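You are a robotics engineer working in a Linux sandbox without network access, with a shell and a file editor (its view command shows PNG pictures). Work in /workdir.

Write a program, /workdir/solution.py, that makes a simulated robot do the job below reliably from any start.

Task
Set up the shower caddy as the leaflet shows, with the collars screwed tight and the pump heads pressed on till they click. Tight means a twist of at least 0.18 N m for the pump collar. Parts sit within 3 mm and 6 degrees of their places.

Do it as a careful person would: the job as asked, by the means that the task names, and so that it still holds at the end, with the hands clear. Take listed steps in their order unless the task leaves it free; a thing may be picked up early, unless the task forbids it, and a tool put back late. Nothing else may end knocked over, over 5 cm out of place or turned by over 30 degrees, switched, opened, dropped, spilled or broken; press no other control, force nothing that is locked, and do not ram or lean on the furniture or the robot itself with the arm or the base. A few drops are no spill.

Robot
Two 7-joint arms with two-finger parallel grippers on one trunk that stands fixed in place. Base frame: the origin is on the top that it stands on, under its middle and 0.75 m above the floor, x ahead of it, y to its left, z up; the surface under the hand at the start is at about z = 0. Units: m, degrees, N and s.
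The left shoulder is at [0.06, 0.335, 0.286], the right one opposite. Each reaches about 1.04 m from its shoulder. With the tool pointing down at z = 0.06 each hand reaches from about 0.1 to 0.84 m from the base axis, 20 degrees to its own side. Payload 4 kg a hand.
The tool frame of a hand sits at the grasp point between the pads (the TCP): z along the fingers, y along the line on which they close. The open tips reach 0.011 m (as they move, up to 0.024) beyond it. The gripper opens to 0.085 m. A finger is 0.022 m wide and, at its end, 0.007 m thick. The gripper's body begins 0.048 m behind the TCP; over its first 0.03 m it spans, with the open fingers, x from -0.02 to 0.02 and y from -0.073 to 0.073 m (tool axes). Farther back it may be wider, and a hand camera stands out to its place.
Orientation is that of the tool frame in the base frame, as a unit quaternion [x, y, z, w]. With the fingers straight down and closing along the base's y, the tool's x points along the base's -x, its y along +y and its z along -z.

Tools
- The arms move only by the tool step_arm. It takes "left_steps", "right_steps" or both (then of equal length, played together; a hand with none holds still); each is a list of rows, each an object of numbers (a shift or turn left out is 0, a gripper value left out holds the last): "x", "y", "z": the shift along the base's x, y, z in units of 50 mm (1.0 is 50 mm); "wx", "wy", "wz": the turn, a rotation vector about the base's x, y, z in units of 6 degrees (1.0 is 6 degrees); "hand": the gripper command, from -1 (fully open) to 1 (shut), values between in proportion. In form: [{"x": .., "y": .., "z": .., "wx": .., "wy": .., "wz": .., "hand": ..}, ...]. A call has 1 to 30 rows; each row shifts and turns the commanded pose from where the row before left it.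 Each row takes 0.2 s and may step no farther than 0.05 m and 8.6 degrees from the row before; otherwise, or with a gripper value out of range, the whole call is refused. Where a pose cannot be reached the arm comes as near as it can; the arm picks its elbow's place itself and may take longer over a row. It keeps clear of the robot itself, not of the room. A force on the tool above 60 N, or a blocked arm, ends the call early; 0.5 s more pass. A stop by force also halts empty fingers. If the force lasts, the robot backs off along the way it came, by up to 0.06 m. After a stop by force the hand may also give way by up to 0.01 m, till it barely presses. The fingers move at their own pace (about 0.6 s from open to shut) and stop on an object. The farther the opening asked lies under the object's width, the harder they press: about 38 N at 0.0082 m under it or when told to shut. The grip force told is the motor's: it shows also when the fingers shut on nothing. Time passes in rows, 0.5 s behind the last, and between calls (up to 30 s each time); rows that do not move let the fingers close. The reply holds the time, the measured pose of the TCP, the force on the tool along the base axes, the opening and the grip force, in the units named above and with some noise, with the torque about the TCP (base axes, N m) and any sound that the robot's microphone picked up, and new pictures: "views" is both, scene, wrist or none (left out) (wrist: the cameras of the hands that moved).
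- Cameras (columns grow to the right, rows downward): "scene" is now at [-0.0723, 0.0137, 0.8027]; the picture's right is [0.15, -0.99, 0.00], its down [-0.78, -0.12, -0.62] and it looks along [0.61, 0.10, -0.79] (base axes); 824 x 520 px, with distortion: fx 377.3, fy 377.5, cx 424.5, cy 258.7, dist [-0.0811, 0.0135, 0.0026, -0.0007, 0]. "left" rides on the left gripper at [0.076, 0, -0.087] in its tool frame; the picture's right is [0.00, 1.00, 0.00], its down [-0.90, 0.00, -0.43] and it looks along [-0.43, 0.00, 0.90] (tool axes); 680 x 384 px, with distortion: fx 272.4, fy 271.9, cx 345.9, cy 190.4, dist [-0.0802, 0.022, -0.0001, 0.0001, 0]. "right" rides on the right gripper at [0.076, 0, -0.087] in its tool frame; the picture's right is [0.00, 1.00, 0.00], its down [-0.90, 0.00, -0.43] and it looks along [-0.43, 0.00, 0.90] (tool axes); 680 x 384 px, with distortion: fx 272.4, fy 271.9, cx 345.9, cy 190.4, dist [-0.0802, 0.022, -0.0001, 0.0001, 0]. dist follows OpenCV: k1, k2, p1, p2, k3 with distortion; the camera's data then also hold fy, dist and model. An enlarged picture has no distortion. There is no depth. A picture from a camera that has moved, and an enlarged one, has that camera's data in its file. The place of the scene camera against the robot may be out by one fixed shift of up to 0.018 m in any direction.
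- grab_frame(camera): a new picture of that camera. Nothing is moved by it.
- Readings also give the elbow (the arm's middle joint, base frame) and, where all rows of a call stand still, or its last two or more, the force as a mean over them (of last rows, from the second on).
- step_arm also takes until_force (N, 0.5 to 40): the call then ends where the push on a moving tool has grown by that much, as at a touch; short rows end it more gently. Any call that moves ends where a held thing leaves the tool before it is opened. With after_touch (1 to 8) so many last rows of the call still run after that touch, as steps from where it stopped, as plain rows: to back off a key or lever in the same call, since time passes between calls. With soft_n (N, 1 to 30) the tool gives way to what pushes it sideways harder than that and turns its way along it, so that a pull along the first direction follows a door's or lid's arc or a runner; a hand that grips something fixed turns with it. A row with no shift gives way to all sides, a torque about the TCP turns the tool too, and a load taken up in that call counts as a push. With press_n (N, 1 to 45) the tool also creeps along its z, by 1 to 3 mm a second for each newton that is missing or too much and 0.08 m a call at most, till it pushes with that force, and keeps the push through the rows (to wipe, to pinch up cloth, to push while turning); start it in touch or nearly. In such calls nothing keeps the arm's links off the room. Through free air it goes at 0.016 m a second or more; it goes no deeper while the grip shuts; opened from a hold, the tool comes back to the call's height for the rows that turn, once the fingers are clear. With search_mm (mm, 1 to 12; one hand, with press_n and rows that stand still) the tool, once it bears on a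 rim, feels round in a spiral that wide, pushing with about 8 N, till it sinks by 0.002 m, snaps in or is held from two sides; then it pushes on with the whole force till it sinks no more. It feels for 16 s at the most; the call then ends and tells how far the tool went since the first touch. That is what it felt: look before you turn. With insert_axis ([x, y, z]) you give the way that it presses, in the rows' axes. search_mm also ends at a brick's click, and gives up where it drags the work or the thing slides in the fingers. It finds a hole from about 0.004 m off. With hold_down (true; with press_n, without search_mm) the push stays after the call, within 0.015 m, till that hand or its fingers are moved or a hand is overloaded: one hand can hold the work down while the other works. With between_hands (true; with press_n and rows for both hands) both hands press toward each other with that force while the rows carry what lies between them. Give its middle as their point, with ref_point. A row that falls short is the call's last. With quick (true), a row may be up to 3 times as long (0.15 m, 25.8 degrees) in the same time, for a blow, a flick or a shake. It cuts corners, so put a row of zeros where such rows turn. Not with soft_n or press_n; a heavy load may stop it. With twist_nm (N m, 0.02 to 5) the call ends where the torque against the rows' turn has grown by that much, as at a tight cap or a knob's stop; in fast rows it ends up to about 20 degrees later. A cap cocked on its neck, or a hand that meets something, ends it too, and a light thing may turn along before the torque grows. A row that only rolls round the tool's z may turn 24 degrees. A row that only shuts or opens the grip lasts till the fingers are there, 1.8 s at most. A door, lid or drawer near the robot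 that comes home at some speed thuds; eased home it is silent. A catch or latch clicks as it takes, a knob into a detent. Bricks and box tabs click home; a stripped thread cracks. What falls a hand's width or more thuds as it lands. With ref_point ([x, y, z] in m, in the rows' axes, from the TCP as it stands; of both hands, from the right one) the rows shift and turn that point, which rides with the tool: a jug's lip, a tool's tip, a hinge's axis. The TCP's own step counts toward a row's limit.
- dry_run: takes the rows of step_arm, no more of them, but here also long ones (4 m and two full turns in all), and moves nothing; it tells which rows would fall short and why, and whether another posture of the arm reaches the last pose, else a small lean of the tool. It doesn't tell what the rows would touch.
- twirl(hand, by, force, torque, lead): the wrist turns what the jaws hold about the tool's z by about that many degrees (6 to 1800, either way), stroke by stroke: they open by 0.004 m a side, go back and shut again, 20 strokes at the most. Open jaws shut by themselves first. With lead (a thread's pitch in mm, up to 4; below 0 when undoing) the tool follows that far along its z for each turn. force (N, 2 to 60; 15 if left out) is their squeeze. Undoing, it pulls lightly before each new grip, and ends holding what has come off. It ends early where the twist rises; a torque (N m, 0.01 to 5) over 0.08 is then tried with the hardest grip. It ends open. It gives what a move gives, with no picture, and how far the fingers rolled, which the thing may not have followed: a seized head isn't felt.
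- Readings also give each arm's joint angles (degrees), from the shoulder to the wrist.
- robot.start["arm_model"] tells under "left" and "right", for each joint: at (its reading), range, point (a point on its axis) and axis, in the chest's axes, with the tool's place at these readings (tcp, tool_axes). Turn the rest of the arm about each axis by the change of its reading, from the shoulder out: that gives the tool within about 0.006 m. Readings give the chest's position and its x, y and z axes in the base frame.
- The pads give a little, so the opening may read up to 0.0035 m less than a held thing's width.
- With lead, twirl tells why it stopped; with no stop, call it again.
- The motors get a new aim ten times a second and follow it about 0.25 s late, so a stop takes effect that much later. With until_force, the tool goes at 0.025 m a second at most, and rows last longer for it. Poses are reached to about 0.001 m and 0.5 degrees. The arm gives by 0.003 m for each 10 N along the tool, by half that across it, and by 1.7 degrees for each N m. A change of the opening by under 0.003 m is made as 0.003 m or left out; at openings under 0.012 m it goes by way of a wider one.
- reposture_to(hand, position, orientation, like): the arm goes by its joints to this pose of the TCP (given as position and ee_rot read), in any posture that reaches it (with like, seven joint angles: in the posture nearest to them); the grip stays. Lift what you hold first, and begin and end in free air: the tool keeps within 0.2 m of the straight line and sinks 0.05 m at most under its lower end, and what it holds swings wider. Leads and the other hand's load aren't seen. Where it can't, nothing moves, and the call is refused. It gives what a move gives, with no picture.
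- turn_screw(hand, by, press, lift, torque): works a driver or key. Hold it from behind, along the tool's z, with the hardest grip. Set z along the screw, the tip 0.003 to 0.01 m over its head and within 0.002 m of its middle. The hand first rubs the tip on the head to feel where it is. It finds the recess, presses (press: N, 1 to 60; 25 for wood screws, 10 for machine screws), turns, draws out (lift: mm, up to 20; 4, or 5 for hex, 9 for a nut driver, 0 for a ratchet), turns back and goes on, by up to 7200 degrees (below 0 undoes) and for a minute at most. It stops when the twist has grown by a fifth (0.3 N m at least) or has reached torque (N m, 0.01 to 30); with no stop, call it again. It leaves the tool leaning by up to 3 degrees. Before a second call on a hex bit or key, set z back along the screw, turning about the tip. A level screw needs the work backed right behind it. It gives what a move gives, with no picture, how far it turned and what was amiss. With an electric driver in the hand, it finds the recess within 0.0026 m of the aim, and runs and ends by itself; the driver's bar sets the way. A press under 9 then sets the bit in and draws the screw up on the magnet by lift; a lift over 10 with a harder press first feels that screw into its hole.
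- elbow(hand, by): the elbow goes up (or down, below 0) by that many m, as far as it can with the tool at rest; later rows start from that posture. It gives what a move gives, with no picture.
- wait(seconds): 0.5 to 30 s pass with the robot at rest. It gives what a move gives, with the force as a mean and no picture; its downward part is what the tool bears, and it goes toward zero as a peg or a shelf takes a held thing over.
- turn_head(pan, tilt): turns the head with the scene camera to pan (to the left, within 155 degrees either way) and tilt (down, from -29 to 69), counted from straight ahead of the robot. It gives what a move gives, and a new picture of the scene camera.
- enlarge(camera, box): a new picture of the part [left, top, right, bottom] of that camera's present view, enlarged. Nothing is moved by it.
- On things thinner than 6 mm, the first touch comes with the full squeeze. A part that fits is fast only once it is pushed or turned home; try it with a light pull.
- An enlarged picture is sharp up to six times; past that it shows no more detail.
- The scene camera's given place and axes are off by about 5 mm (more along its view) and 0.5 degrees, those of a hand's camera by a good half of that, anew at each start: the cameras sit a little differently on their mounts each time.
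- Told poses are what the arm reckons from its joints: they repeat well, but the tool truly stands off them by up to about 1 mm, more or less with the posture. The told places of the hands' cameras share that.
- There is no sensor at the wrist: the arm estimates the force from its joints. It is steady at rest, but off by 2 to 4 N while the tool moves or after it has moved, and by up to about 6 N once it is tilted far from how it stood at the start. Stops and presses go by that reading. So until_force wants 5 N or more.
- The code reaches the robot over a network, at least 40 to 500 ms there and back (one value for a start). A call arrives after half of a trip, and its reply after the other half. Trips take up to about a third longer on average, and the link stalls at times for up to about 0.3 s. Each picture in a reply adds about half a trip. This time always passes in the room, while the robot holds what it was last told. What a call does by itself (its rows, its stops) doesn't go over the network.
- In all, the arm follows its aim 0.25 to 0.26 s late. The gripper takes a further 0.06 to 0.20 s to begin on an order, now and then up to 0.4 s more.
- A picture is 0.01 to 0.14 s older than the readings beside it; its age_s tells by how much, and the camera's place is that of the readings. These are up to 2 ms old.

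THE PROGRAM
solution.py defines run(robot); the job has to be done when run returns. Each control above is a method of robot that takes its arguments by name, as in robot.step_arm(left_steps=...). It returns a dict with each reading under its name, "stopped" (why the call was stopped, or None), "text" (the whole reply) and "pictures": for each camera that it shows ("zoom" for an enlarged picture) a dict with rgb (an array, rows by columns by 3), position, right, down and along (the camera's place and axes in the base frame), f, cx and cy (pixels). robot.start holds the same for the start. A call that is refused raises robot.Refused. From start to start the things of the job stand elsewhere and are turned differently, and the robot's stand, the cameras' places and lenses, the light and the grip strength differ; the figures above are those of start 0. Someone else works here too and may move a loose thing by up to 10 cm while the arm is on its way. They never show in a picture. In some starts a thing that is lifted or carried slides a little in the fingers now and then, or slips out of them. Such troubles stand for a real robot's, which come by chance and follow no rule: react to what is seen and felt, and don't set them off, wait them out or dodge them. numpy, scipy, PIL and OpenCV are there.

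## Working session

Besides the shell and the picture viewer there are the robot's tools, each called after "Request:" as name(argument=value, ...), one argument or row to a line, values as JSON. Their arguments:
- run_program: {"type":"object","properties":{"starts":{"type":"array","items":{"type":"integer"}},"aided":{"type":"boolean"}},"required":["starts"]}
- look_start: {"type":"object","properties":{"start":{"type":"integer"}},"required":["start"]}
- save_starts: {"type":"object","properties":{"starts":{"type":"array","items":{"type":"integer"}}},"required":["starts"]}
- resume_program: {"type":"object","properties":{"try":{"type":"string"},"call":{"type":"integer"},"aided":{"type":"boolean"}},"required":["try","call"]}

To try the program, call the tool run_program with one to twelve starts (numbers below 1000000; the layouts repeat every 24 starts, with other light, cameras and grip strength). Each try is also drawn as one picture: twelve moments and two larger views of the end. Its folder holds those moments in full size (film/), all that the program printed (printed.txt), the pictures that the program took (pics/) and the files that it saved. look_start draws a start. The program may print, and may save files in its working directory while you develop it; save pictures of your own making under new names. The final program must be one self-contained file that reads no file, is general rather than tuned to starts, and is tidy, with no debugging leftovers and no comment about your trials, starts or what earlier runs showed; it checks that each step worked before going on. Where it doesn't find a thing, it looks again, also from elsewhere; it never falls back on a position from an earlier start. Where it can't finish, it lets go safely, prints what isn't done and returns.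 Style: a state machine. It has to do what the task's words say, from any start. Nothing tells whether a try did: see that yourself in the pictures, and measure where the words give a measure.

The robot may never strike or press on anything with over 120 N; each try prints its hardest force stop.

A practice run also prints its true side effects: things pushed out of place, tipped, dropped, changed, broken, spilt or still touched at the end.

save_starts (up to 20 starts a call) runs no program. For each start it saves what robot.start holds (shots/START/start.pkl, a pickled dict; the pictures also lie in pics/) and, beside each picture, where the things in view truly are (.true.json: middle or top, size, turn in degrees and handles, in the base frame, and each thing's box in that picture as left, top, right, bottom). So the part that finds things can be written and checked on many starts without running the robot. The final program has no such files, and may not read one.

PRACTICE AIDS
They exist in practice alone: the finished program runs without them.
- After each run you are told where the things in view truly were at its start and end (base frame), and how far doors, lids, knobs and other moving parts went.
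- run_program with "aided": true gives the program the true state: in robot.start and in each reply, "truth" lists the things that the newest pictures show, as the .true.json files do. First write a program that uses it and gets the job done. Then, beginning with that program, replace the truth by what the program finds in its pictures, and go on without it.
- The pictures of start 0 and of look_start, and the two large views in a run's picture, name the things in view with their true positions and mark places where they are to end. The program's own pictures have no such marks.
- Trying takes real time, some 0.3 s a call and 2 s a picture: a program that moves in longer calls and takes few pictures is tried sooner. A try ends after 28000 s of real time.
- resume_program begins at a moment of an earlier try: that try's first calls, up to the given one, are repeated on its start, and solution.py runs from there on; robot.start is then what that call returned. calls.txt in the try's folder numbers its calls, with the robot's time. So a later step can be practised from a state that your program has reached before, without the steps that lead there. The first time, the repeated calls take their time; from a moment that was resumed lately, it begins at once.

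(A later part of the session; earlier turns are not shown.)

```bash
cd /workdir; cat src/b_models.py src/d_search.py
```

```text
# ------------------------------------------------------- models of the things

ORDER = ("teal", "purple", "orange")  # as the leaflet shows them, from the end away from the dish
BOTTLE_X = (-128.2, -53.1, 22.0)  # caddy frame in mm: x toward the dish's end, the slots at -y
ROW_Y, SLOT_Y, BRUSH_X, DISH_X = 14.9, -36.2, 73.0, 128.1
CADDY_TOP = 30.0
HEAD_TOP = 20.3 * MM
ALONG_X = turn(Y, 90)


def caddy_shape():
    shape = Shape("grey").box((336, 108, CADDY_TOP - 2.5), (0, 0, CADDY_TOP / 2 + 1.25), upright=7.5)
    for x in BOTTLE_X:
        shape.outline((51.4, 51.4), (x, ROW_Y, CADDY_TOP)).outline((51.3, 4.6), (x, SLOT_Y, CADDY_TOP))
    return shape.outline((23.4, 33.5), (BRUSH_X, ROW_Y, CADDY_TOP)).outline((59.4, 86.5), (DISH_X, 0, CADDY_TOP))


def bottle_shape(colour):
    shape = Shape(colour).box((50, 50, 95), (0, 0, 47.5), 2.8, 2.8)
    for yaw in (0, 90, 180, 270):
        face = turn(Z, yaw) @ turn(X, 90)
        shape.outline((40.3, 40.3), 25 * face[:, 2] + 56 * Z, face)
    return shape.cylinder(25.2, 95, 111.4).bore(19.5, 111.4, 1)


def tube_shape():
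    shape = Shape("white", 2).cylinder(24.3, 0, 2, rims=(1,))
    shape.cylinder(14, 2, 18).cylinder(9, 18, 26.8, rims=()).cylinder(7, 26.8, 35.4, rims=(1,))
    return shape.cylinder(16.3, -31, 0, rims=()).cylinder(10, -37, -31, drawn=False).cylinder(5, -99.5, -40, rims=())


def collar_shape():
    shape = Shape("chrome white grey black", 2).cylinder(33.6, 0, 18.5).bore(14.7, 18.5, 1).bore(28.3, 0, -1)
    shape.skin = shape.skin[np.abs(shape.skin[:, 5]) > 0.5]
    return shape


def head_shape():
    shape = Shape("black chrome", 2).cylinder(19, 0, 14, rims=(-1,)).cylinder(23, 15.8, 19.4)
    shape.edges = shape.edges[(shape.edges[:, 13] == 0) | (shape.edges[:, 11] >= 0)]
    shape.cylinder(6.1, 12, 27, (0, 0, 15.8), ALONG_X, rims=())
    return shape.cylinder(5.4, 0, 6, (26.5, 0, 15.8), turn(Y, 125), rims=(1,))


def plate_shape(colour):
    return Shape(colour, 2).box((50, 3.7, 34), (0, 0, 17), 0.6, 0.6)


def dish_shape():
    shape = Shape("white chrome").box((58, 85, 22), (0, 0, 11), 3.9, 0.6).outline((50, 77.3), (0, 0, 22))
    shape.add_skin(np.array(list(itertools.product(spaced(-22, 22, 8), spaced(-36, 36, 8), [20]))), Z, 64)
    walls = Shape().box((58, 85, 4), (0, 0, 2))
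    for side in (-1, 1):
        walls.box((4, 85, 22), (27 * side, 0, 11)).box((58, 4, 22), (0, 40.5 * side, 11))
    shape.hollow = walls.solids
    return shape


def grid_shape():
    shape = Shape("timber")
    for x in (-24, -8, 8, 24):
        shape.box((9.7, 85, 8), (x, 0, 11), 0.7, 0.7)
    for y in (-31.7, 31.7):
        shape.box((49, 11.5, 7), (0, y, 3.5), 0.7, 0.7)
    return shape


def soap_shape():
    return Shape("green").box((44, 70, 22), (0, 0, 11), 3.7, 3.7)


def brush_shape():
    shape = Shape("timber", 2).box((11, 32, 88), (0, 0, 44), 1.5, 1.5)
    shape.skin = shape.skin[(shape.skin[:, 3] == 0) | (shape.skin[:, 2] > 77 * MM)]
    return shape.box((21, 26, 73.5), (0, 0, 39.25), drawn=False)


def rack_shape():
    """The board with the rack for the tubes, the pegs for the heads and a holder; origin under the middle tube."""
    shape = Shape("wood", 5).box((270, 230, 10), (95, 0, 5)).box((40, 220, 8), (0, 0, 112))
    for y in (-106, 106):
        shape.box((40, 8, 98), (0, y, 59))
    for y in (-75, 0, 75):
        shape.cylinder(16, 10, 22, (125, y, 0), drawn=False)
    for side in (-1, 1):
        shape.box((45, 5, 14), (195.3, 15 * side, 17)).box((5, 25, 14), (195.3 + 20 * side, 0, 17), drawn=False)
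    return shape


def tray_shape(stocked=False):
    """The board with the slots for the name plates, with or without them; origin under the middle slot."""
    shape = Shape("wood", 5).box((270, 230, 12), (19.5, 0, 6), upright=6)
    skin, shape.step = shape.skin, 2.5
    for y in (-75, 0, 75) if stocked else ():
        shape.box((3.7, 50, 26), (0, y, 25))
    shape.skin = skin
    return shape


def leaflet_shape():
    """Origin under the middle of the sheet's lower edge, x out of its printed side."""
    slope = turn(Y, -30)
    shape = Shape("white chrome grey", 10, trust=0.3).box((2, 420, 296), slope @ (-1, 0, 148) + 4 * Z, axes=slope)
    shape.box((188, 420, 2.5), (-99, 0, 1.25))
    return shape.box((90, 280, 150), (-140, 0, 77), drawn=False)


def tub_shape():
    return Shape("white chrome orange", 8, trust=0.6).box((312, 222, 75), (0, 0, 37.5), upright=22).outline((296, 206), (0, 0, 75))


# --------------------------------------------------------- model of the robot

OPEN = 0.085
PAD_LENGTH, PAD_WIDTH = 38.0, 22.0


def tip_reach(opening):
    """How far the fingertips stand beyond the TCP."""
    return (23.6 - 57.15 + np.sqrt(57.15 ** 2 - (opening / MM / 2 - 6.2) ** 2)) * MM


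@functools.lru_cache(maxsize=None)
def hand_shape(opening):
    """Gripper, camera and wrist in the tool frame; the first two solids are the pads."""
    half, tip = opening / MM / 2, tip_reach(opening) / MM
    shape = Shape()

    def block(x, y, z):
        low, high = np.sort([x, y, z]).T
        shape.box(high - low, (low + high) / 2, drawn=False)

    def link(start, end, width):
        way = np.r_[0, np.subtract(end, start)]
        shape.box((width, 14, norm(way) + 12), np.r_[0, start] + way / 2,
                  axes=np.c_[X, np.cross(unit(way), X), unit(way)], drawn=False)

    for s in (-1, 1):
        block((-11, 11), (s * half, s * (half + 6.7)), (tip - PAD_LENGTH, tip))
    for s in (-1, 1):
        block((-8, 8), (s * (half + 6.7), s * (half + 13)), (tip - 46, tip - 6.5))
        block((-14, 14), (s * (half + 1), s * (half + 26)), (tip - 55, tip - 42))
    for s in (-1, 1):
        link((s * (half + 25.5), tip - 51), (s * (54 + 0.22 * half), -68 - 0.013 * half ** 2), 28)
        link((s * (half + 7), tip - 46), (s * 12.7, -86), 39)
    block((-20, 20), (-25, 25), (-78, -48))
    block((-30, 30), (-45, 45), (-100, -76))
    block((-52, -36), (-20, 20), (-118, -85))
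    shape.cylinder(77, -150, -86, drawn=False)
    block((62, 97), (-22, 22), (-116, -84))
    block((36, 66), (-10, 10), (-126, -100))
    block((30, 82), (-46, 46), (-185, -132))
    return shape.cylinder(86, -260, -150, drawn=False)


def surface_points(solids, steps):
    """Points all over the solids' surfaces, with the index of the solid that each lies on."""
    points, owners = [], []
    for i, (pose, half, is_round, step) in enumerate(zip(solids.poses, solids.halves, solids.rounds, steps)):
        ticks = [np.linspace(-1, 1, int(np.ceil(2 * h / step)) + 1) for h in half]
        grid = np.stack(np.meshgrid(*ticks), -1).reshape(-1, 3)
        grid = grid[np.abs(grid).max(1) > 0.999]
        if is_round:
            grid[:, :2] = unit(grid[:, :2]) * np.abs(grid[:, :2]).max(1, keepdims=True)
        points.append(apply(pose, grid * half))
        owners.append(np.full(len(grid), i))
    return np.vstack(points), np.concatenate(owners)


@functools.lru_cache(maxsize=None)
def hand_points(opening, coarse=False):
    """Points on the hand in the tool frame, and the room that each needs."""
    solids = hand_shape(opening).solids
    steps, needs = np.repeat([[3.7, 1], [5, 2.5], [7, 4.5], [9, 7.5], [15, 14]], [2, 4, 4, 6, 2], 0).T * MM
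    points, owners = surface_points(solids, np.maximum(2 * steps, 0.014) if coarse else steps)
    corner = np.maximum(np.abs(points[:, [0, 2]] - (0, tip_reach(opening) - 0.019)) - (0.006, 0.014), 0)
    keep = (owners > 1) | (norm(corner) < 5.3 * MM) | coarse
    keep &= solids.grown(-MM).distances(points).min(0) > 0
    return points[keep], needs[owners[keep]]


def hand_probes(opening):
    """A few points of the hand, for a first rough check."""
    half, tip = opening / 2 + 0.004, tip_reach(opening)
    corners = [(0.011, half, tip), (0.011, half, tip - 0.02), (0.014, half + 0.022, tip - 0.05), (0.02, 0.02, -0.048),
               (0.014, 0.06, -0.075), (0.03, 0.045, -0.08)]
    mirrored = np.array(corners)[:, None] * np.array(list(itertools.product((-1, 1), (-1, 1), [1])))
    return np.vstack([mirrored.reshape(-1, 3), (0.097, 0, -0.084), (0.062, 0, -0.084), (-0.052, 0, -0.085)])


class Kinematics:
    """The joints of one arm, from the robot's own model of it."""

    def __init__(self, name, start, tool):
        model = start["arm_model"][name]
        self.side, self.tool = 1 if name == "left" else -1, tool
        self.points, self.axes = np.array(model["point"]) + start["chest position"], unit(np.array(model["axis"]))
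        self.readings, self.ranges = np.array(model["at"]), np.array(model["range"]).T
        self.shoulder, elbow, wrist = self.points[[1, 3, 5]]
        self.upper, self.fore, self.hand = norm(elbow - self.shoulder), norm(wrist - elbow), norm(tool[:3, 3] - wrist)

    def wrist(self, tools):
        return tools[..., :3, 3] - self.hand * tools[..., :3, 2]

    def solve(self, tools):
        """Joint angles with the elbow at its highest, and the least margin to a limit (below 0: out of reach)."""
        way = self.wrist(tools) - self.shoulder
        span, level = norm(way), norm(way[..., :2])
        a, b = self.upper, self.fore
        swing = heading(way) + self.side * np.degrees(0.0065 / np.maximum(level, 0.05))
        bend = np.degrees(np.arccos(np.clip((span ** 2 - a * a - b * b) / (2 * a * b), -1, 1)))
        lift = np.degrees(np.arctan2(level, way[..., 2])
                          - np.arccos(np.clip((a * a + span ** 2 - b * b) / (2 * a * span), -1, 1)))
        rest = np.swapaxes(turn(Z, swing) @ turn(Y, lift + bend), -1, -2) @ tools[..., :3, :3] @ turn(Z, 180)
        twist, fold = heading(rest[..., :, 2]), angle_between(rest[..., :, 2], Z)
        roll = twist + heading(rest[..., 2, :] * (-1, 1, 1))
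        through = np.abs(twist) > 90  # the wrist is bent the other way
        twist = wrapped(twist + 180 * through) * np.minimum(fold / 45, 1)
        roll = wrapped(roll - twist)
        joints = [-self.side * swing, lift, 0 * lift, bend, self.side * twist, fold * (1 - 2 * through), self.side * roll]
        return np.stack(joints, -1), np.min([bend - 10, 142 - bend, 114 - fold, 168 - np.abs(roll)], 0)

    def elbows(self, tools):
        joints, _ = self.solve(tools)
        return self.shoulder + self.upper * (turn(Z, -self.side * joints[..., 0]) @ turn(Y, joints[..., 1]))[..., 2]

    def link_points(self, tools, elbows):
        """Points along the middle of the upper arm, the forearm and the wrist."""
        wrists = self.wrist(tools)
        return np.concatenate([np.linspace(self.shoulder, elbows, 8)[3:], np.linspace(elbows, wrists, 7),
                               [wrists + 0.04 * tools[:, :3, 2]]]).swapaxes(0, 1)

    def track(self, joints, tools):
        """Follow close poses with the least joint motion, as the arm does: the last joints and all elbows, or None."""
        elbows = []
        for tool in [*tools, tools[-1], tools[-1]]:
            turns = turn(self.axes, joints - self.readings)
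            hinges = frame(self.points - np.einsum("nij,nj->ni", turns, self.points), turns)
            chain = np.array(list(itertools.accumulate(hinges, np.matmul)))
            points, axes = apply(chain, self.points[:, None])[:, 0], spin(chain, self.axes[:, None])[:, 0]
            pose = chain[-1] @ self.tool
            error, free = difference(tool, pose), np.ones(7, bool)
            jacobian = np.c_[np.cross(axes, pose[:3, 3] - points), axes].T
            for _ in range(2):
                part = jacobian * free
                step = np.degrees(part.T @ np.linalg.solve(part @ part.T + 1e-5 * np.eye(6), error))
                free &= (joints + step > self.ranges[0] + 2) & (joints + step < self.ranges[1] - 2)
            if np.abs(step).max() > 25 or norm(error[:3]) > 0.03 or norm(error[3:]) > 0.2:
                return None
            joints = joints + step * free
            elbows.append(points[3])
        elbows = np.array(elbows[1:-1])
        sunk = (self.elbows(tools) - elbows)[:, 2]
        return (joints, elbows) if norm(error) < 0.004 and sunk.max() < max(sunk[0], 0) + 0.08 else None


def sweep(start, end, extra_turns, fractions):
    """Poses along a straight move: the tool's z swings over directly, the roll may go the long way round."""
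    swing = np.cross(start[:3, 2], end[:3, 2])
    swing = unit(swing) * np.radians(angle_between(start[:3, 2], end[:3, 2]))
    swung = rotation_of(swing) @ start[:3, :3]
    roll = heading(swung.T @ end[:3, 0]) + 360 * extra_turns
    rotations = rotation_of(fractions[:, None] * swing) @ start[:3, :3] @ turn(Z, roll * fractions)
    size = norm(end[:3, 3] - start[:3, 3]), np.hypot(roll, np.degrees(norm(swing)))
    return frame(start[:3, 3] + fractions[:, None] * (end[:3, 3] - start[:3, 3]), rotations), size


def paced(start, end, extra_turns=0, stride=0.048):
    """The poses of the rows of one straight move that starts and ends gently."""
    _, (length, angle) = sweep(start, end, extra_turns, np.ones(1))
    need = max(length / stride, angle / 8.3)
    for count in itertools.count(1):
        speeds = np.minimum(1, 0.36 * np.minimum(np.arange(count) + 1, np.arange(count, 0, -1)))
        if speeds.sum() >= need:
            return sweep(start, end, extra_turns, np.cumsum(speeds) / speeds.sum())[0]


def as_rows(start, poses):
    rows = []
    for pose in poses:
        twist = difference(pose, start)
        values = np.r_[twist[:3] / 0.05, np.degrees(twist[3:]) / 6]
        rows.append(dict(zip(("x", "y", "z", "wx", "wy", "wz"), values.tolist())))
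        start = pose
    return rows


# ------------------------------------------------------------ finding things

BACKGROUND = frozenset(("table", "wood", "floor", "other"))
RANDOM = np.random.default_rng(0)
UPRIGHT = np.eye(3)[None]
ON_ANY_FACE = np.array([np.eye(3), turn(X, 90), turn(X, -90), turn(Y, 90), turn(Y, -90), turn(X, 180)])


@dataclass(eq=False)
class Thing:
    name: str
    shape: Shape
    rests: np.ndarray = None  # the few ways in which a fixture can stand; a part may lie anyhow
    pose: np.ndarray = None
    sure: bool = False
    last: np.ndarray = None  # its pose when it was lost

    def lose(self):
        self.last, self.pose, self.sure = self.pose, None, False

    @property
    def solids(self):
        return self.shape.solids.moved(self.pose)

    @property
    def middle(self):
        return apply(self.pose, self.shape.middle)


def solids_of(things):
    return sum((thing.solids for thing in things if thing.pose is not None), Solids())


def thinned(rows, count):
    return rows[RANDOM.permutation(len(rows))[:count]].astype(np.float32)


class Surroundings:
    """The known things as they bear on the search for one more."""

    def __init__(self, shape, others):
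        self.doubt = 0.1 if "wood" in shape.colours else 0.5  # how much another part's colour speaks against
        self.solids = solids_of(others)
        self.alike = solids_of(t for t in others if t.shape.colours & shape.colours).grown(2 * MM)
        self.boards = solids_of(t for t in others if "wood" in t.shape.colours)
< truncated lines 335-361 >
...grid(ticks, ticks), np.ones((self.SIZE,) * 2)], -1)
        points = apply(pose, rays * distance)
        pixels, depths = view.project(points)
        inside = view.contains(pixels) & (depths > 0.5 * distance)
        coarse = points[::2, ::2].reshape(-1, 3)

        def first_hit(solids):
            apart = norm(np.cross(solids.poses[:, :3, 3] - view.eye, along)) - norm(solids.halves)
            hits = solids.only(apart < 2 * radius).entries(view.eye, coarse).min(0, initial=9)
            return np.kron(hits.reshape(self.SIZE // 2, -1), np.ones((2, 2))) * distance

        def cut(image):
            width = 2 * int(view.focal[0] / self.focal / 2 + 0.3) + 1
            return sample(cv2.blur(image, (width, width)) if width > 1 else image, pixels).astype(np.float32)

        depth = np.where(inside, first_hit(around.solids + view.robot) + 4 * MM, 0)
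        depth[[0, -1]] = depth[:, [0, -1]] = 0
        colour = cut(view.chance(shape.colours))
        ground = cut(view.chance(BACKGROUND - shape.colours))
        region = colour - ground - around.doubt * (1 - colour - ground)
        explained = first_hit(around.alike) < 8 * distance
        region = np.minimum(region, np.where(explained, -0.1, 1))
        layers = np.dstack([np.log(cut(view.rgb) + 25), 0.4 * colour])
        layers = cv2.GaussianBlur(layers, (0, 0), 0.6)
        gx, gy = (cv2.Sobel(layers, -1, *order) / 8 for order in ((1, 0), (0, 1)))
        grain = np.dstack([(gx * gx - gy * gy).sum(2), (2 * gx * gy).sum(2)])
        grain *= (np.where(explained, 0.3, 1) / (norm(grain) + 0.06 ** 2)).astype(np.float32)[..., None]
        self.depth = depth.astype(np.float32).ravel()
        self.regions = [cv2.GaussianBlur(region, (0, 0), s).astype(np.float32).ravel() for s in (2.5, 0.8)]
        self.grains = [(cv2.GaussianBlur(grain, (0, 0), s) * gain).reshape(-1, 2).T.copy()
                       for s, gain in ((3, 1.5), (1, 1))]
        self.share = (depth > distance - radius)[32:96, 32:96].mean()

    def look_up(self, x, y, z):
        """Index of each point's pixel and whether the point shows there."""
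        scale = np.float32(self.focal) / np.maximum(z, 0.01)
        column, row = (np.clip(c * scale + self.SIZE / 2, 0, self.SIZE - 1).astype(np.int32) for c in (x, y))
        index = row * self.SIZE + column
        return index, z < self.depth[index]

    def tally(self, poses, skin, edges, level):
        """For each pose: colour evidence, area in view, edge evidence and edges in view."""
        local = (self.back @ poses).astype(np.float32)
        rows, origin = np.moveaxis(local[:, :3, :3], 1, 0), local[:, :3, 3].T[..., None]
        eye = inverse(local)[:, :3, 3].astype(np.float32)

        def lean(points, normals):
            return eye @ normals.T - (points * normals).sum(1)

        x, y, z = rows @ skin[:, :3].T + origin
        index, shows = self.look_up(x, y, z)
        area = np.maximum(lean(skin[:, :3], skin[:, 3:6]), 0) / np.sqrt(x * x + y * y + z * z) * skin[:, 6]
        area *= shows / np.maximum(area.sum(1, keepdims=True), skin[:, 6].sum() / 4)
        colour = (area * self.regions[level][index]).sum(1)
        barrel = ~edges[:, 6:9].any(1)
        points = edges[:, :3] + 0.75 * edges[:, 12:13] * (edges[:, 6:9] + edges[:, 9:12])
        x, y, z = rows @ points.T + origin
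        tx, ty = rows[:2] @ edges[:, 3:6].T
        length = np.sqrt(tx * tx + ty * ty) + 1e-6
        tx, ty, swell = tx / length, ty / length, edges[:, 12] * barrel
        index, shows = self.look_up(x - swell * ty, y + swell * tx, z - 2 * swell)
        seen = shows * length * (barrel | (lean(points, edges[:, 6:9]) > 0) | (lean(points, edges[:, 9:12]) > 0))
        even, odd = self.grains[level]
        edge = (seen * (even[index] * (ty * ty - tx * tx) - odd[index] * 2 * tx * ty)).sum(1)
        whole = 0.55 * len(edges)
        return np.array([colour, area.sum(1), edge / whole, seen.sum(1) / whole])


@dataclass
class Finding:
    pose: np.ndarray
    score: float
    colour: float  # from -1 to 1: how well the colour fits where the thing shows
    edge: float  # from 0 to 1: how well its edges show
    seen: float  # in how many whole views it shows
    support: float = 0.0  # from 0 to 1: how well the edges fit at full resolution

    @property
    def merit(self):
        return max(self.score, 0.2) * self.support


def best_views(views, around, middle, radius, count=4):
    """The few views that show a place largest and least hidden, from different sides."""
    probes = middle + 0.5 * radius * np.vstack([np.eye(3), -np.eye(3)[:2]])
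    worth = np.zeros(len(views))
    for i, view in enumerate(views):
        shown = view.contains(view.project(probes)[0])
        if shown.any():
            shown &= ~(around.solids + view.robot).hide(view.eye, probes)
            worth[i] = shown.mean() ** 2 * min(view.focal[0] * radius / norm(view.eye - middle), 50)
    sights, chosen = np.array([view.eye for view in views]) - middle, []
    while len(chosen) < count and worth.max() > 0:
        chosen.append(worth.argmax())
        worth *= np.minimum(0.1 + angle_between(sights, sights[chosen[-1]]) / 30, 1)
        worth[chosen] = 0
    return [views[i] for i in chosen]


class Search:
    """Hill climbing over many guesses of one thing's pose near a place."""
    ROUNDS = ((50, 10, 0.16, 0), (24, 16, 0.1, 0), (14, 24, 0.07, 0), (10, 32, 0.04, 1), (6, 40, 0.025, 1),
              (3, 50, 0.012, 1))  # guesses kept, tries for each, step size, level of sharpness

    def __init__(self, thing, views, around, middle, spread):
        self.thing, self.shape, self.around = thing, thing.shape, around
        self.middle, self.spread = middle, spread
        self.views = best_views(views, around, middle, self.shape.radius)
        patches = (Patch(view, self.shape, around, middle, 1.15 * self.shape.radius + 1.5 * spread)
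                   for view in self.views)
        self.patches = [patch for patch in patches if patch.share > 0.1]
        self.skin, self.edges = thinned(self.shape.skin, 150), thinned(self.shape.edges, 260)
        self.hull = self.shape.hull[ConvexHull(self.shape.hull).vertices]

    def tally(self, poses, level):
        return sum((patch.tally(poses, self.skin, self.edges, level) for patch in self.patches),
                   np.zeros((4, len(poses))))

    def scores(self, poses, level):
        colour, _, edge, _ = self.tally(poses, level)
        score = (self.shape.trust * colour + 1.5 * edge) / max(len(self.patches), 1) ** 0.5
        if self.thing.rests is None:
            score += 0.12 * poses[:, 2, 2] - self.around.awkwardness(apply(poses, self.hull)) / 0.02
        return score

    def guesses(self, count):
        if self.thing.rests is None:
            rests = ON_ANY_FACE[np.maximum(RANDOM.integers(-4, 6, count), 0)]
            tilts = RANDOM.normal(size=(count, 3)) * RANDOM.choice([0, 0, 0.2, 0.2, 0.5], (count, 1))
            rests = rotation_of(tilts) @ rests
        else:
            rests = self.thing.rests[RANDOM.integers(len(self.thing.rests), size=count)]
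        poses = frame(rotation=turn(Z, RANDOM.uniform(0, 360, count)) @ rests)
        middles = self.middle + RANDOM.normal(size=(count, 3)) * self.spread / 2
        poses[:, :3, 3] = middles - spin(poses, self.shape.middle)
        floor = 0
        if self.thing.rests is None:
            floor = self.around.heights(middles) * RANDOM.choice([0, 1, 1], count)
            aloft = self.middle[2] - self.shape.radius > 0.012 or len(self.around.solids.near(self.middle[None], 0.02))
            lowest = apply(poses, self.hull)[..., 2].min(1)
            floor = np.where(aloft & (RANDOM.random(count) < 0.3), np.maximum(lowest, 0), floor)
            poses[:, 2, 3] += floor - lowest
        else:
            poses[:, 2, 3] -= apply(poses, self.hull)[..., 2].min(1) - self.hull[:, 2].min()
        return poses

    def varied(self, poses, tries, size):
        steps = RANDOM.normal(size=(len(poses), tries, 6)) * size * RANDOM.uniform(0.3, 1.3, (len(poses), tries, 1))
        steps[:, 0] = 0
        steps[..., :3] *= 0.7 * self.shape.radius
        if self.thing.rests is None:
            steps[:, ::2, 2:5] = 0
        else:
            steps[..., 2:5] = 0
        centre = frame(self.shape.middle)
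        return nudged((poses @ centre)[:, None], steps) @ inverse(centre)

    def best(self, known=()):
        poses = np.concatenate([self.guesses(1500), np.reshape(known, (-1, 4, 4))])
        scores = self.scores(poses, 0)
        scores[1500:] = np.inf
        body = frame(self.shape.solids.poses[0, :3, 3])
        flips = body @ frame(rotation=turn(np.eye(3), np.full(3, 180))) @ inverse(body)
        for keep, tries, size, level in self.ROUNDS:
            poses = poses[np.argsort(-scores)[:keep]]
            if keep == 10:
                poses = np.concatenate([poses, poses[0] @ flips[0 if self.thing.rests is None else 2:]])
            tried = self.varied(poses, tries, size)
            scores = self.scores(tried.reshape(-1, 4, 4), level).reshape(-1, tries)
            poses, scores = tried[np.arange(len(tried)), scores.argmax(1)], scores.max(1)
        return self.judge(poses[scores.argmax()])

    def judge(self, pose):
        colour, area, edge, edges = self.tally(pose[None], 1)[:, 0]
        return Finding(pose, self.scores(pose[None], 1)[0], colour / (area + 0.05), edge / (edges + 0.05), area)

    def laid_flat(self, pose):
        """The pose set down on its nearest face, if it is close to that."""
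        up = np.round(pose[2, :3])
        if angle_between(up, pose[2, :3]) > 9:
            return None
        body = frame(self.shape.middle)
        flat = nudged(pose @ body, np.r_[0, 0, 0, np.cross(pose[:3, :3] @ up, Z)]) @ inverse(body)
        hull = apply(flat, self.hull)
        drop = hull[:, 2].min() - self.around.heights(hull.mean(0)[None])[0]
        flat = shifted(flat, -drop * Z)
        return flat if abs(drop) < 5 * MM and self.around.awkwardness(apply(flat, self.hull)[None]) == 0 else None

    def fitted(self, pose, level):
        """Fit the edges at full resolution and judge the outcome; level keeps height and tilt."""
        size, solids = max(self.shape.radius / 0.06, 1), self.around.solids
        doubt = (4 * size, 4 * size, 0.002, 0.001, 0.001, 6) if level else (4 * size, 4 * size, 3 * size, 6, 6, 8)
        reaches = size * np.array([4, 2.5, 1.5, 1.2])
        finding = self.judge(refine(self.shape, pose, self.views, solids, doubt, reaches, axes=np.eye(3)))
        finding.support, _ = edge_support(self.shape, finding.pose, self.views, solids, 0.6 * size)
        return finding

    def polished(self, pose):
        finding = self.fitted(pose, self.thing.rests is not None and pose[2, 2] > 0.99)
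        flat = self.laid_flat(finding.pose) if self.thing.rests is None else None
        flat = flat is not None and self.fitted(flat, True)
        return flat if flat and flat.support > 0.8 * finding.support else finding


class Table:
    """The outline of the table top, from a picture that shows it whole."""

    def __init__(self, view):
        mask = cv2.morphologyEx((view.chance(["table"]) > 0.6).astype(np.uint8), cv2.MORPH_OPEN, np.ones((7, 7)))
        patches = cv2.findContours(mask, cv2.RETR_EXTERNAL, cv2.CHAIN_APPROX_SIMPLE)[0]
        largest = max(map(cv2.contourArea, patches))
        rays = view.rays(np.vstack([p[:, 0] for p in patches if cv2.contourArea(p) > 0.03 * largest]).astype(float))
        rays = rays[rays[:, 2] < -0.2]
        self.sides = ConvexHull((view.eye - rays * view.eye[2] / rays[:, 2:])[:, :2]).equations

    def inset(self, points):
        """How far each point lies inside the outline."""
        return -(points[..., :2] @ self.sides[:, :2].T + self.sides[:, 2]).max(-1)


def likely_places(thing, views, around, table, count, rejected):
    """Places where the views agree on the thing's colour and no known thing explains it."""
    shape = thing.shape
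    size = np.sqrt(shape.skin[:, 6].sum() / 4) * MM
    step = np.clip(size / 4, 0.006, 0.02)
    heights = [shape.middle[2]] if thing.rests is not None else np.arange(0.012, 0.03 + shape.radius, 0.018)
    grid = np.stack(np.meshgrid(np.arange(0.05, 1.1, step), np.arange(-0.85, 0.75, step), heights), -1).reshape(-1, 3)
    grid = grid[table.inset(grid) > (-0.04 if thing.rests is None else 0.03)]
    if thing.rests is None:
        tops = np.concatenate([around.heights(some + Z) for some in np.array_split(grid, len(grid) // 4000 + 1)])
        grid = np.vstack([grid, (grid + tops[:, None] * Z)[tops > 0.015]])
    for place in rejected:
        grid = grid[norm(grid - place) > 0.025]
    evidence, inside = np.zeros((2, len(views), len(grid)), np.float32)
    for i, view in enumerate(views):
        pixels, depths = view.project(grid)
        inside[i] = shown = view.contains(pixels)
        if shown.any():
            width = int(np.clip(0.6 * size * view.focal[0] / np.median(depths[shown]), 2, 150))
            x, y = pixels[shown].astype(int).T
            evidence[i, shown] = cv2.blur(view.chance(shape.colours), (width, width))[y, x]
    keep = ((evidence - 0.25) * inside).max(0) > 0
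    keep &= evidence.sum(0) > 0.12 * inside.sum(0)
    grid, evidence, inside = grid[keep], evidence[:, keep], inside[:, keep] > 0
    votes = np.zeros(len(grid))
    for view, seen, shown in zip(views, evidence, inside):
        for some in np.array_split(np.flatnonzero(shown), shown.sum() // 1000 + 1):
            some = some[np.isinf(around.alike.entries(view.eye, grid[some]).min(0, initial=np.inf))]
            some = some[~(around.solids + view.robot).hide(view.eye, grid[some])]
            votes[some] += seen[some] - 0.2
    places = []
    while len(places) < count and votes.max(initial=0) > 0.1:
        places.append(grid[votes.argmax()])
        votes[norm(grid - places[-1]) < np.clip(0.8 * shape.radius, 0.025, 0.09)] = 0
    return places


def find(thing, views, others, table, count, rejected=()):
    """The best finding of the thing anywhere in the views but at the rejected places, or None."""
    around = Surroundings(thing.shape, others)
    spread = max(0.25 * thing.shape.radius, 0.008)
    searches = (Search(thing, views, around, place, spread)
                for place in likely_places(thing, views, around, table, count, rejected))
    rough = sorted(((search.best(), search) for search in searches), key=lambda pair: -pair[0].score)
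    findings = [search.polished(finding.pose) for finding, search in rough[:3]
                if finding.score >= rough[0][0].score * 0.6]
    if thing.last is not None:
        findings.append(Search(thing, views, around, apply(thing.last, thing.shape.middle), spread).polished(thing.last))
    return max((finding for finding in findings
                if all(norm(apply(finding.pose, thing.shape.middle) - place) > 0.015 for place in rejected)),
               key=lambda finding: finding.merit, default=None)
```

```bash
cd /workdir; cat src/e_robot.py src/g_world.py
```

```text
# ---------------------------------------------------------- driving the robot

DOWN = np.diag([1.0, -1.0, -1.0])  # fingers down, hand camera on the side away from the robot


class Setback(Exception):
    """A step did not work; the state machine looks again and tries anew."""


def rod(start, end, radius):
    along = unit(end - start)
    across = unit(np.cross(along, (0.3, 0.5, 0.1)))
    pose = frame((start + end) / 2, np.c_[across, np.cross(along, across), along])
    return Solids(pose, (radius, radius, norm(end - start) / 2 + 0.7 * radius), [True])


def hand_command(opening):
    return float(np.clip(1 - 2 * opening / OPEN, -1, 1))


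class Arm:
    """One arm with its gripper and hand camera, and its latest readings."""

    def __init__(self, name, robot):
        self.name, self.robot = name, robot
        self.load = None  # the thing in the fingers
        self.hold = None  # its pose in the tool frame
        self.held_width = 0.0  # the opening when it was taken
        self.heard = ""  # the sounds during its calls
        self.read(robot.start)
        self.kinematics = Kinematics(name, robot.start, self.tool)
        self.home = frame((0.40, 0.46 * self.kinematics.side, 0.41), DOWN)
        self.camera = Camera()
        self.lens = View(robot.start["pictures"][name], self.camera)
        self.told_mount = inverse(self.tool) @ self.lens.told

    def read(self, reply):
        value = {key[len(self.name) + 1:]: np.array(v) for key, v in reply.items() if key.startswith(self.name + "_")}
        self.tool = frame(value["position"], Rotation.from_quat(value["ee_rot"]).as_matrix())
        self.width = float(np.clip(value["width"], 0, OPEN))
        self.force, self.moment = value["ft_force"], value["moment"]
        self.joints, self.elbow = value["joint angles"], value["elbow"]

    @property
    def opening(self):
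        return round(self.width, 3)

    @property
    def has_load(self):
        return self.width > max(self.held_width - 0.008, 0.5 * self.held_width)

    def check_load(self):
        if not self.has_load:
            raise Setback("it has slipped out of the fingers")

    @property
    def mount(self):
        return self.told_mount @ self.camera.mount

    def solids_at(self, tool, elbow=None):
        elbow = self.kinematics.elbows(tool) if elbow is None else elbow
        return (hand_shape(self.opening).solids.moved(tool) + rod(self.kinematics.shoulder, elbow, 0.06)
                + rod(elbow, self.kinematics.wrist(tool), 0.055))

    @property
    def solids(self):
        return self.solids_at(self.tool, self.elbow)

    def call(self, control, **arguments):
        reply = getattr(self.robot, control)(**arguments)
        self.read(reply)
        self.heard += " ".join(line for line in reply["text"].splitlines() if line.startswith("heard"))
        if self.load:
            self.load.pose = self.tool @ self.hold
        return reply

    def step(self, rows, **options):
        """Play rows, in as many calls as it takes, till one is stopped."""
        for first in range(0, len(rows), 30):
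            reply = self.call("step_arm", **{self.name + "_steps": rows[first:first + 30]}, **options)
            if reply["stopped"]:
                break
        return reply

    def follow(self, poses, opening=None, settle=1):
        """Move through free air; anything that stops the move is a setback."""
        rows = as_rows(self.tool, poses) + [{} for _ in range(settle)]
        if opening is not None:
            rows[0]["hand"] = hand_command(opening)
        reply = self.step(rows)
        if reply["stopped"]:
            raise Setback(f"the {self.name} arm was stopped: {reply['stopped']}")

    def straight(self, goal, stride=0.03, **options):
        self.follow(paced(self.tool, goal, stride=stride), **options)

    def error(self, goal):
        """How far the tool is off a pose, counting a degree as two millimetres."""
        twist = difference(goal, self.tool)
        return norm(twist[:3]) + 2 * MM * np.degrees(norm(twist[3:]))

    def feel(self, goal, axis, force=6):
        """Line up with a pose along an axis and go there slowly. True if something was met on the way."""
        length = max((goal - self.tool)[:3, 3] @ axis, MM)
        left = np.r_[np.arange(0, min(length, 0.03), 0.003), np.arange(0.03, length, 0.005)][::-1]
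        poses = shifted(goal, -left[:, None] * axis)
        reply = self.step(as_rows(self.tool, [*paced(self.tool, poses[0], stride=0.01), *poses[1:]]), until_force=force)
        return bool(reply["stopped"])

    def push_down(self, force, seconds, **options):
        self.step([{} for _ in range(round(seconds / 0.2))], press_n=force, insert_axis=[0, 0, -1], **options)

    def grip(self, opening):
        self.step([{"hand": hand_command(opening)}, {}])

    def raise_elbow(self):
        sunk = self.kinematics.elbows(self.tool)[2] - self.elbow[2]
        if sunk > 0.02:
            self.call("elbow", hand=self.name, by=float(sunk))

    def reposture(self, goal):
        """Go by the joints, into the posture that the plans count on."""
        self.call("reposture_to", hand=self.name, position=goal[:3, 3].tolist(),
                  orientation=Rotation.from_matrix(goal[:3, :3]).as_quat().tolist(),
                  like=self.kinematics.solve(goal)[0].tolist())


class Rig:
    """Both arms and the head."""

    def __init__(self, robot):
        self.robot = robot
        self.arms = [Arm(name, robot) for name in ("left", "right")]
        self.scene, self.lens = Camera(slop=0.8 * MM), None
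        self.feet = sum((rod(arm.kinematics.shoulder * (1, 1, 0), arm.kinematics.shoulder, 0.065) for arm in self.arms),
                        rod(np.zeros(3), 0.25 * Z, 0.065))
        self.body = self.feet + rod(np.zeros(3), 0.75 * Z, 0.065)

    def other(self, arm):
        return self.arms[arm is self.arms[0]]

    @property
    def solids(self):
        return (self.arms[0].solids + self.arms[1].solids + self.feet).grown(MM)

    def overview(self):
        self.lens = View(self.robot.turn_head(pan=0, tilt=56)["pictures"]["scene"], self.scene, self.solids)
        return self.lens

    def enlarged(self, name, lens, points):
        picture = self.robot.enlarge(camera=name, box=lens.box_round(points))["pictures"]["zoom"]
        return View(picture, lens.camera, self.solids)

    def glance(self, points):
        """The scene camera's picture of some points."""
        return self.enlarged("scene", self.lens, points)

    def shoot(self, arm, points):
        """A hand camera's picture of some points."""
        arm.lens.told = arm.tool @ arm.told_mount
        return self.enlarged(arm.name, arm.lens, points)

    def stereo(self, arm, points):
        return [self.shoot(arm, points), self.glance(points)]


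def dome(middle, radius):
    """Points on the upper half of a sphere."""
    directions = np.array(list(itertools.product((-1, 0, 1), (-1, 0, 1), (0, 1))), float)
    return middle + radius * unit(directions)


# -------------------------------------------------- what is known of the table

CEILING = Solids(frame((0.5, 0, 0.135)), (0.9, 0.9, 0.135), [False])  # over all things, till the tall ones are known
SURE = 0.42  # the edge support from which a finding is believed
MEMORY = 22  # how many pictures a search keeps


def levelled(pose, height):
    return frame(np.r_[pose[:2, 3], height], turn(Z, heading(pose[:3, 0])))


class World:
    """The things on the table, and the ways and looks that keep them known."""

    def __init__(self, rig, parts):
        self.rig, self.parts = rig, parts
        self.caddy = Thing("caddy", caddy_shape(), UPRIGHT)
        self.rack = Thing("rack", rack_shape(), UPRIGHT)
        self.tray = Thing("tray", tray_shape(stocked=True), UPRIGHT)
        self.leaflet = Thing("leaflet", leaflet_shape(), np.array([np.eye(3), turn(Y, -101.7)]))
        self.tub = Thing("tub", tub_shape(), UPRIGHT)
        self.fixtures = [self.caddy, self.rack, self.tray, self.leaflet, self.tub]
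        self.placed = []  # the parts that ride with the caddy
        self.views = []  # pictures taken since anything was last moved
        self.unknown, self.table = CEILING, None

    def others(self, *things):
        return [thing for thing in self.fixtures + self.parts if thing.pose is not None and thing not in things]

    def obstacles(self, *without):
        return solids_of(self.others(*without)) + self.unknown + self.rig.body

    def space(self, arm, *without):
        """The room that an arm has once the other is parked."""
        other = self.rig.other(arm)
        return Space(arm, self.obstacles(*without) + other.solids_at(other.home))

    def move_caddy(self, pose):
        for part in self.placed:
            part.pose = pose @ inverse(self.caddy.pose) @ part.pose
        self.caddy.pose = pose

    def park(self, arm):
        if arm.error(arm.home) < 0.02:
            return
        if not self.travel(arm, arm.home, tries=200):
            if arm.load or arm.feel(raised(arm.tool, max(0.38 - arm.tool[2, 3], MM)), Z):
                raise Setback(f"the {arm.name} arm has no clear way back")
            arm.reposture(arm.home)
        elif np.abs(arm.joints - arm.kinematics.solve(arm.home)[0]).max() > 25:
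            with contextlib.suppress(arm.robot.Refused):
                arm.reposture(arm.home)

    def travel(self, arm, goal, opening=None, tries=40):
        """Go to a pose round all known things; the other arm parks if it is idle. False if there is no way."""
        other = self.rig.other(arm)
        if goal is not arm.home and not other.load:
            self.park(other)
        arm.raise_elbow()
        load = apply(arm.hold, arm.load.shape.cloud) if arm.load else np.zeros((0, 3))
        space = Space(arm, self.obstacles(arm.load) + other.solids)
        route = plan_route(space, arm.tool, arm.joints, goal, opening or arm.opening, load, tries)
        if route:
            arm.follow(route.poses, opening)
        return bool(route)

    def look(self, middle, radius, distance, slants, arms=None, probes=None, variety=0.0, ignore=()):
        """Add a picture of a place from a new side."""
        probes = dome(middle, 0.4 * radius) if probes is None else probes
        taken = [view.pose for view in self.views if norm(view.eye - middle) < 1.3 * distance
                 and view.contains(view.project(probes)[0]).mean() > 0.7]
        hiders = solids_of(self.others(*ignore)) + self.rig.body
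        options = (viewpoints(arm, self.space(arm, arm.load), hiders, middle, probes, distance, slants, taken, variety)
                   for arm in arms or [arm for arm in self.rig.arms if arm.load] or self.rig.arms)
        for _, arm, tool in itertools.islice(heapq.merge(*options, key=lambda option: option[0]), 8):
            if self.travel(arm, tool, None if arm.load else OPEN, tries=10):
                self.views.append(self.rig.shoot(arm, dome(middle, radius)))
                return

    def place_fixture(self, thing, views, count):
        finding = find(thing, views, self.others(thing), self.table, count)
        if finding is None:
            raise Setback(f"the {thing.name} is not to be seen")
        thing.pose = finding.pose

    def calibrate(self, views, hiders=Solids(), **options):
        flat = self.fixtures[:3]
        for thing, pose in zip(flat, calibrate([(t.shape, t.pose) for t in flat], views, hiders, **options)):
            thing.pose = pose

    def survey_fixtures(self):
        """Find the caddy, the boards and what else stands about, and correct the cameras' mounts by them."""
        rig, flat = self.rig, self.fixtures[:3]
        for thing in self.fixtures:
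            thing.pose = None
        self.views, overview = [], rig.overview()
        rig.scene.balance([overview])
        self.table = Table(overview)
        for thing in flat:
            self.place_fixture(thing, [overview], 5)
        rough = [thing.middle * (1, 1, 0) + 0.03 * Z for thing in flat]
        first_guess, glances = self.caddy.pose, [rig.glance(dome(place, 0.19)) for place in rough]
        for arm, board in zip(rig.arms, sorted(rough[1:], key=lambda place: -place[1])):
            for place, slants in ((rough[0], (3, 12, 22)), (board, (3, 12, 22)), (board, (25, 33)), (board, (25, 33))):
                self.look(place, 0.17, 0.48, slants, [arm], ignore=flat)
            arm.camera.balance([view for view in self.views if view.camera is arm.camera])
        for thing in flat:
            thing.pose = None
        for thing in flat:
            self.place_fixture(thing, self.views, 4)
        self.calibrate(self.views)
        rig.scene.mount[:3, 3] += overview.told[:3, :3].T @ (self.caddy.pose - first_guess)[:3, 3]
        self.calibrate(self.views + [overview], reaches=(16, 12, 8, 5, 3))
        self.views += glances
        self.calibrate(self.views)
        self.table = Table(overview)
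        for thing in (self.leaflet, self.tub):
            self.place_fixture(thing, self.views + [overview], 8)
        self.unknown = Solids(frame((0.5, 0, 0.08)), (0.9, 0.9, 0.08), [False])
        for arm in rig.arms[::-1]:
            for _ in range(3):
                self.look(self.caddy.middle, 0.17, 0.32, (10, 22, 33), [arm], variety=3, ignore=flat)
        self.calibrate(self.views)
        self.tray.shape = tray_shape()

    def survey_parts(self):
        """Note where the parts are: those with holders by their holders, the others by their looks."""
        holders = {"tube": [self.rack.pose @ at(0, y, 116) for y in (-75, 0, 75)],
                   "head": [self.rack.pose @ at(125, y, 22) for y in (-75, 0, 75)]}
        slots = [self.tray.pose @ at(0, y, 4, 90) for y in (-75, 0, 75)]
        for part in self.parts:
            if part.name in holders:
                part.pose, part.sure = holders[part.name].pop(), True
            elif part.name.endswith("plate"):
                around = Surroundings(part.shape, self.others())
                findings = [Search(part, self.views, around, apply(slot, part.shape.middle), 0.005).judge(slot)
                            for slot in slots]
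                part.pose, part.sure = max(findings, key=lambda finding: finding.colour).pose, True
        for part in sorted(self.parts, key=lambda part: (part.name == "collar", -part.shape.radius)):
            if part.pose is None:
                self.note(part, find(part, self.views, self.others(), self.table, 6 if part.name == "collar" else 3))
        self.unknown = Solids()
        for arm in self.rig.arms:
            for x in (-80, 100):
                self.look(apply(self.caddy.pose, np.array([x, 0, CADDY_TOP]) * MM), 0.11, 0.2, (10, 22, 33), [arm],
                          variety=3, ignore=[self.caddy])
        self.calibrate(self.views, self.obstacles(*self.fixtures[:3]), reaches=(3, 2, 1.5, 1.5))

    def relocate_caddy(self):
        """Find the caddy anew, with all that it holds."""
        self.views, riders = [], [self.caddy, *self.placed]
        self.unknown = Solids(frame(self.caddy.middle), (0.27, 0.27, 0.16), [True])
        try:
            for slants in ((3, 12, 22), (22, 33), (22, 33)):
                self.look(self.caddy.middle, 0.27, 0.45, slants, ignore=riders)
        finally:
            self.unknown = Solids()
        finding = find(self.caddy, self.views, self.others(*riders), self.table, 4)
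        if finding is None or finding.support < 0.2:
            raise Setback("the caddy is not to be seen")
        self.move_caddy(levelled(finding.pose, 0))

    def note(self, part, finding):
        plausible = finding is not None and finding.support > (0.2 if finding.colour > 0 else SURE + 0.1)
        part.pose = finding.pose if plausible else None
        part.sure = plausible and finding.support > SURE

    def examine(self, part):
        """Look at a supposed part closely from two sides, and find its pose anew."""
        middle, radius = part.middle, part.shape.radius
        for slants in ((3, 12, 22, 33), (22, 33, 45)):
            self.look(middle, 1.3 * radius + 0.015, 0.22 + radius, slants, ignore=[part])
        self.views.append(self.rig.glance(dome(middle, 1.3 * radius)))
        search = Search(part, self.views, Surroundings(part.shape, self.others(part)), middle, max(0.25 * radius, 0.008))
        poses = [part.pose] + [search.best(known).pose for known in ([part.pose], [], [])]
        self.note(part, max(map(search.polished, poses), key=lambda finding: finding.merit))

    def unseen(self, hints):
        """Points of the table that no picture shows, with how likely a lost part is to lie at each."""
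        grid = np.array(list(itertools.product(spaced(0.05, 1.0, 0.02), spaced(-0.8, 0.8, 0.02), [0.02])))
        solids = solids_of(self.others()) + self.rig.body
        grid = grid[(self.table.inset(grid) > 0) & (solids.distances(grid).min(0) > 0.005)]
        worth = np.max([np.exp(-norm((grid - hint)[:, :2]) / 0.12) for hint in hints], 0)
        for view in self.views:
            pixels, depths = view.project(grid)
            shown = view.contains(pixels, 10) & (view.focal[0] / depths > 600)
            shown[shown] = ~(solids + view.robot).hide(view.eye, grid[shown])
            worth[shown] *= 0.1
        return grid, worth

    def explore(self, hints):
        """Look at the likeliest stretch of the table that has not been seen."""
        grid, worth = self.unseen(hints)
        near = norm(grid[:, None] - grid[np.argsort(-worth)[:150]]) < 0.11
        best = near[:, (worth @ near).argmax()]
        probes = grid[RANDOM.choice(np.flatnonzero(best), 40, p=worth[best] / worth[best].sum())]
        self.look(probes.mean(0), 0.18, 0.38, (3, 15, 28, 42), probes=probes)
        self.views = self.views[-MEMORY:] + [self.rig.glance(dome(probes.mean(0), 0.2))]

    def seek(self, part):
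        """Make sure of a part that is missing or doubtful: first where it was, then wherever nothing has been seen."""
        hints = [self.rack.middle, self.tray.middle] if part.last is None else [part.last[:3, 3] * (1, 1, 0)]
        rejected = []
        if part.pose is None:
            for arm in self.rig.arms:
                self.park(arm)
            self.views += [self.rig.glance(dome(hint, 0.2)) for hint in hints]
        for _ in range(10):
            if part.pose is None:
                self.note(part, find(part, self.views, self.others(), self.table, 6, rejected))
            if part.pose is not None:
                rejected.append(part.middle)
                self.examine(part)
                if part.sure:
                    return
            part.pose = None
            self.explore(hints)
        raise Setback(f"the {part.name} is not to be found")

    def sight(self, thing, views, doubt, starts=None, axes=None, reaches=(4, 2.5, 1.5, 1.2)):
        """The best fit of a thing to some pictures, starting from where it should be or from each of some poses."""
        shape, around = thing.shape, Surroundings(thing.shape, self.others(thing))
        poses = [refine(shape, start, views, around.solids, doubt, reaches, axes)
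                 for start in ([thing.pose] if starts is None else starts)]
        (support, seen), pose = max(((edge_support(shape, pose, views, around.solids), pose) for pose in poses),
                                    key=lambda pair: pair[0])
        finding = Search(thing, views, around, apply(pose, shape.middle), 0.002).judge(pose)
        return replace(finding, support=support, seen=seen)

    def sight_load(self, arm, views, wobble):
        """Measure how the load sits in the fingers. It counts as having slid only where that fits clearly better."""
        part, axes, play = arm.load, arm.tool[:3, :3], (3, 0.4 + wobble / 10, 3, wobble, 5, wobble)
        firm = self.sight(part, views, np.full(6, 0.3), axes=axes, reaches=(2, 1.5, 1.2))
        slides = np.array([(x, 0, z, 0, tilt, 0) for x, z, tilt in itertools.product((-6, 0, 6), (0, 5, 10, 16), (-8, 0, 8))])
        slides = slides + RANDOM.normal(size=slides.shape) * (0, 0, 0, wobble, 0, wobble / 2)
        pad = at(z=tip_reach(arm.opening) / MM - 8)
        starts = arm.tool @ nudged(pad, slides * np.repeat([MM, np.radians(1)], 3)) @ inverse(pad) @ arm.hold
        loose = self.sight(part, views, play, [part.pose, *starts], axes)
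        loose = self.sight(part, views, play, [loose.pose], axes, (2, 1.5, 1.2))
        finding = loose if loose.support > firm.support + 0.06 else firm
        part.pose, arm.hold = finding.pose, inverse(arm.tool) @ finding.pose
        return finding
```

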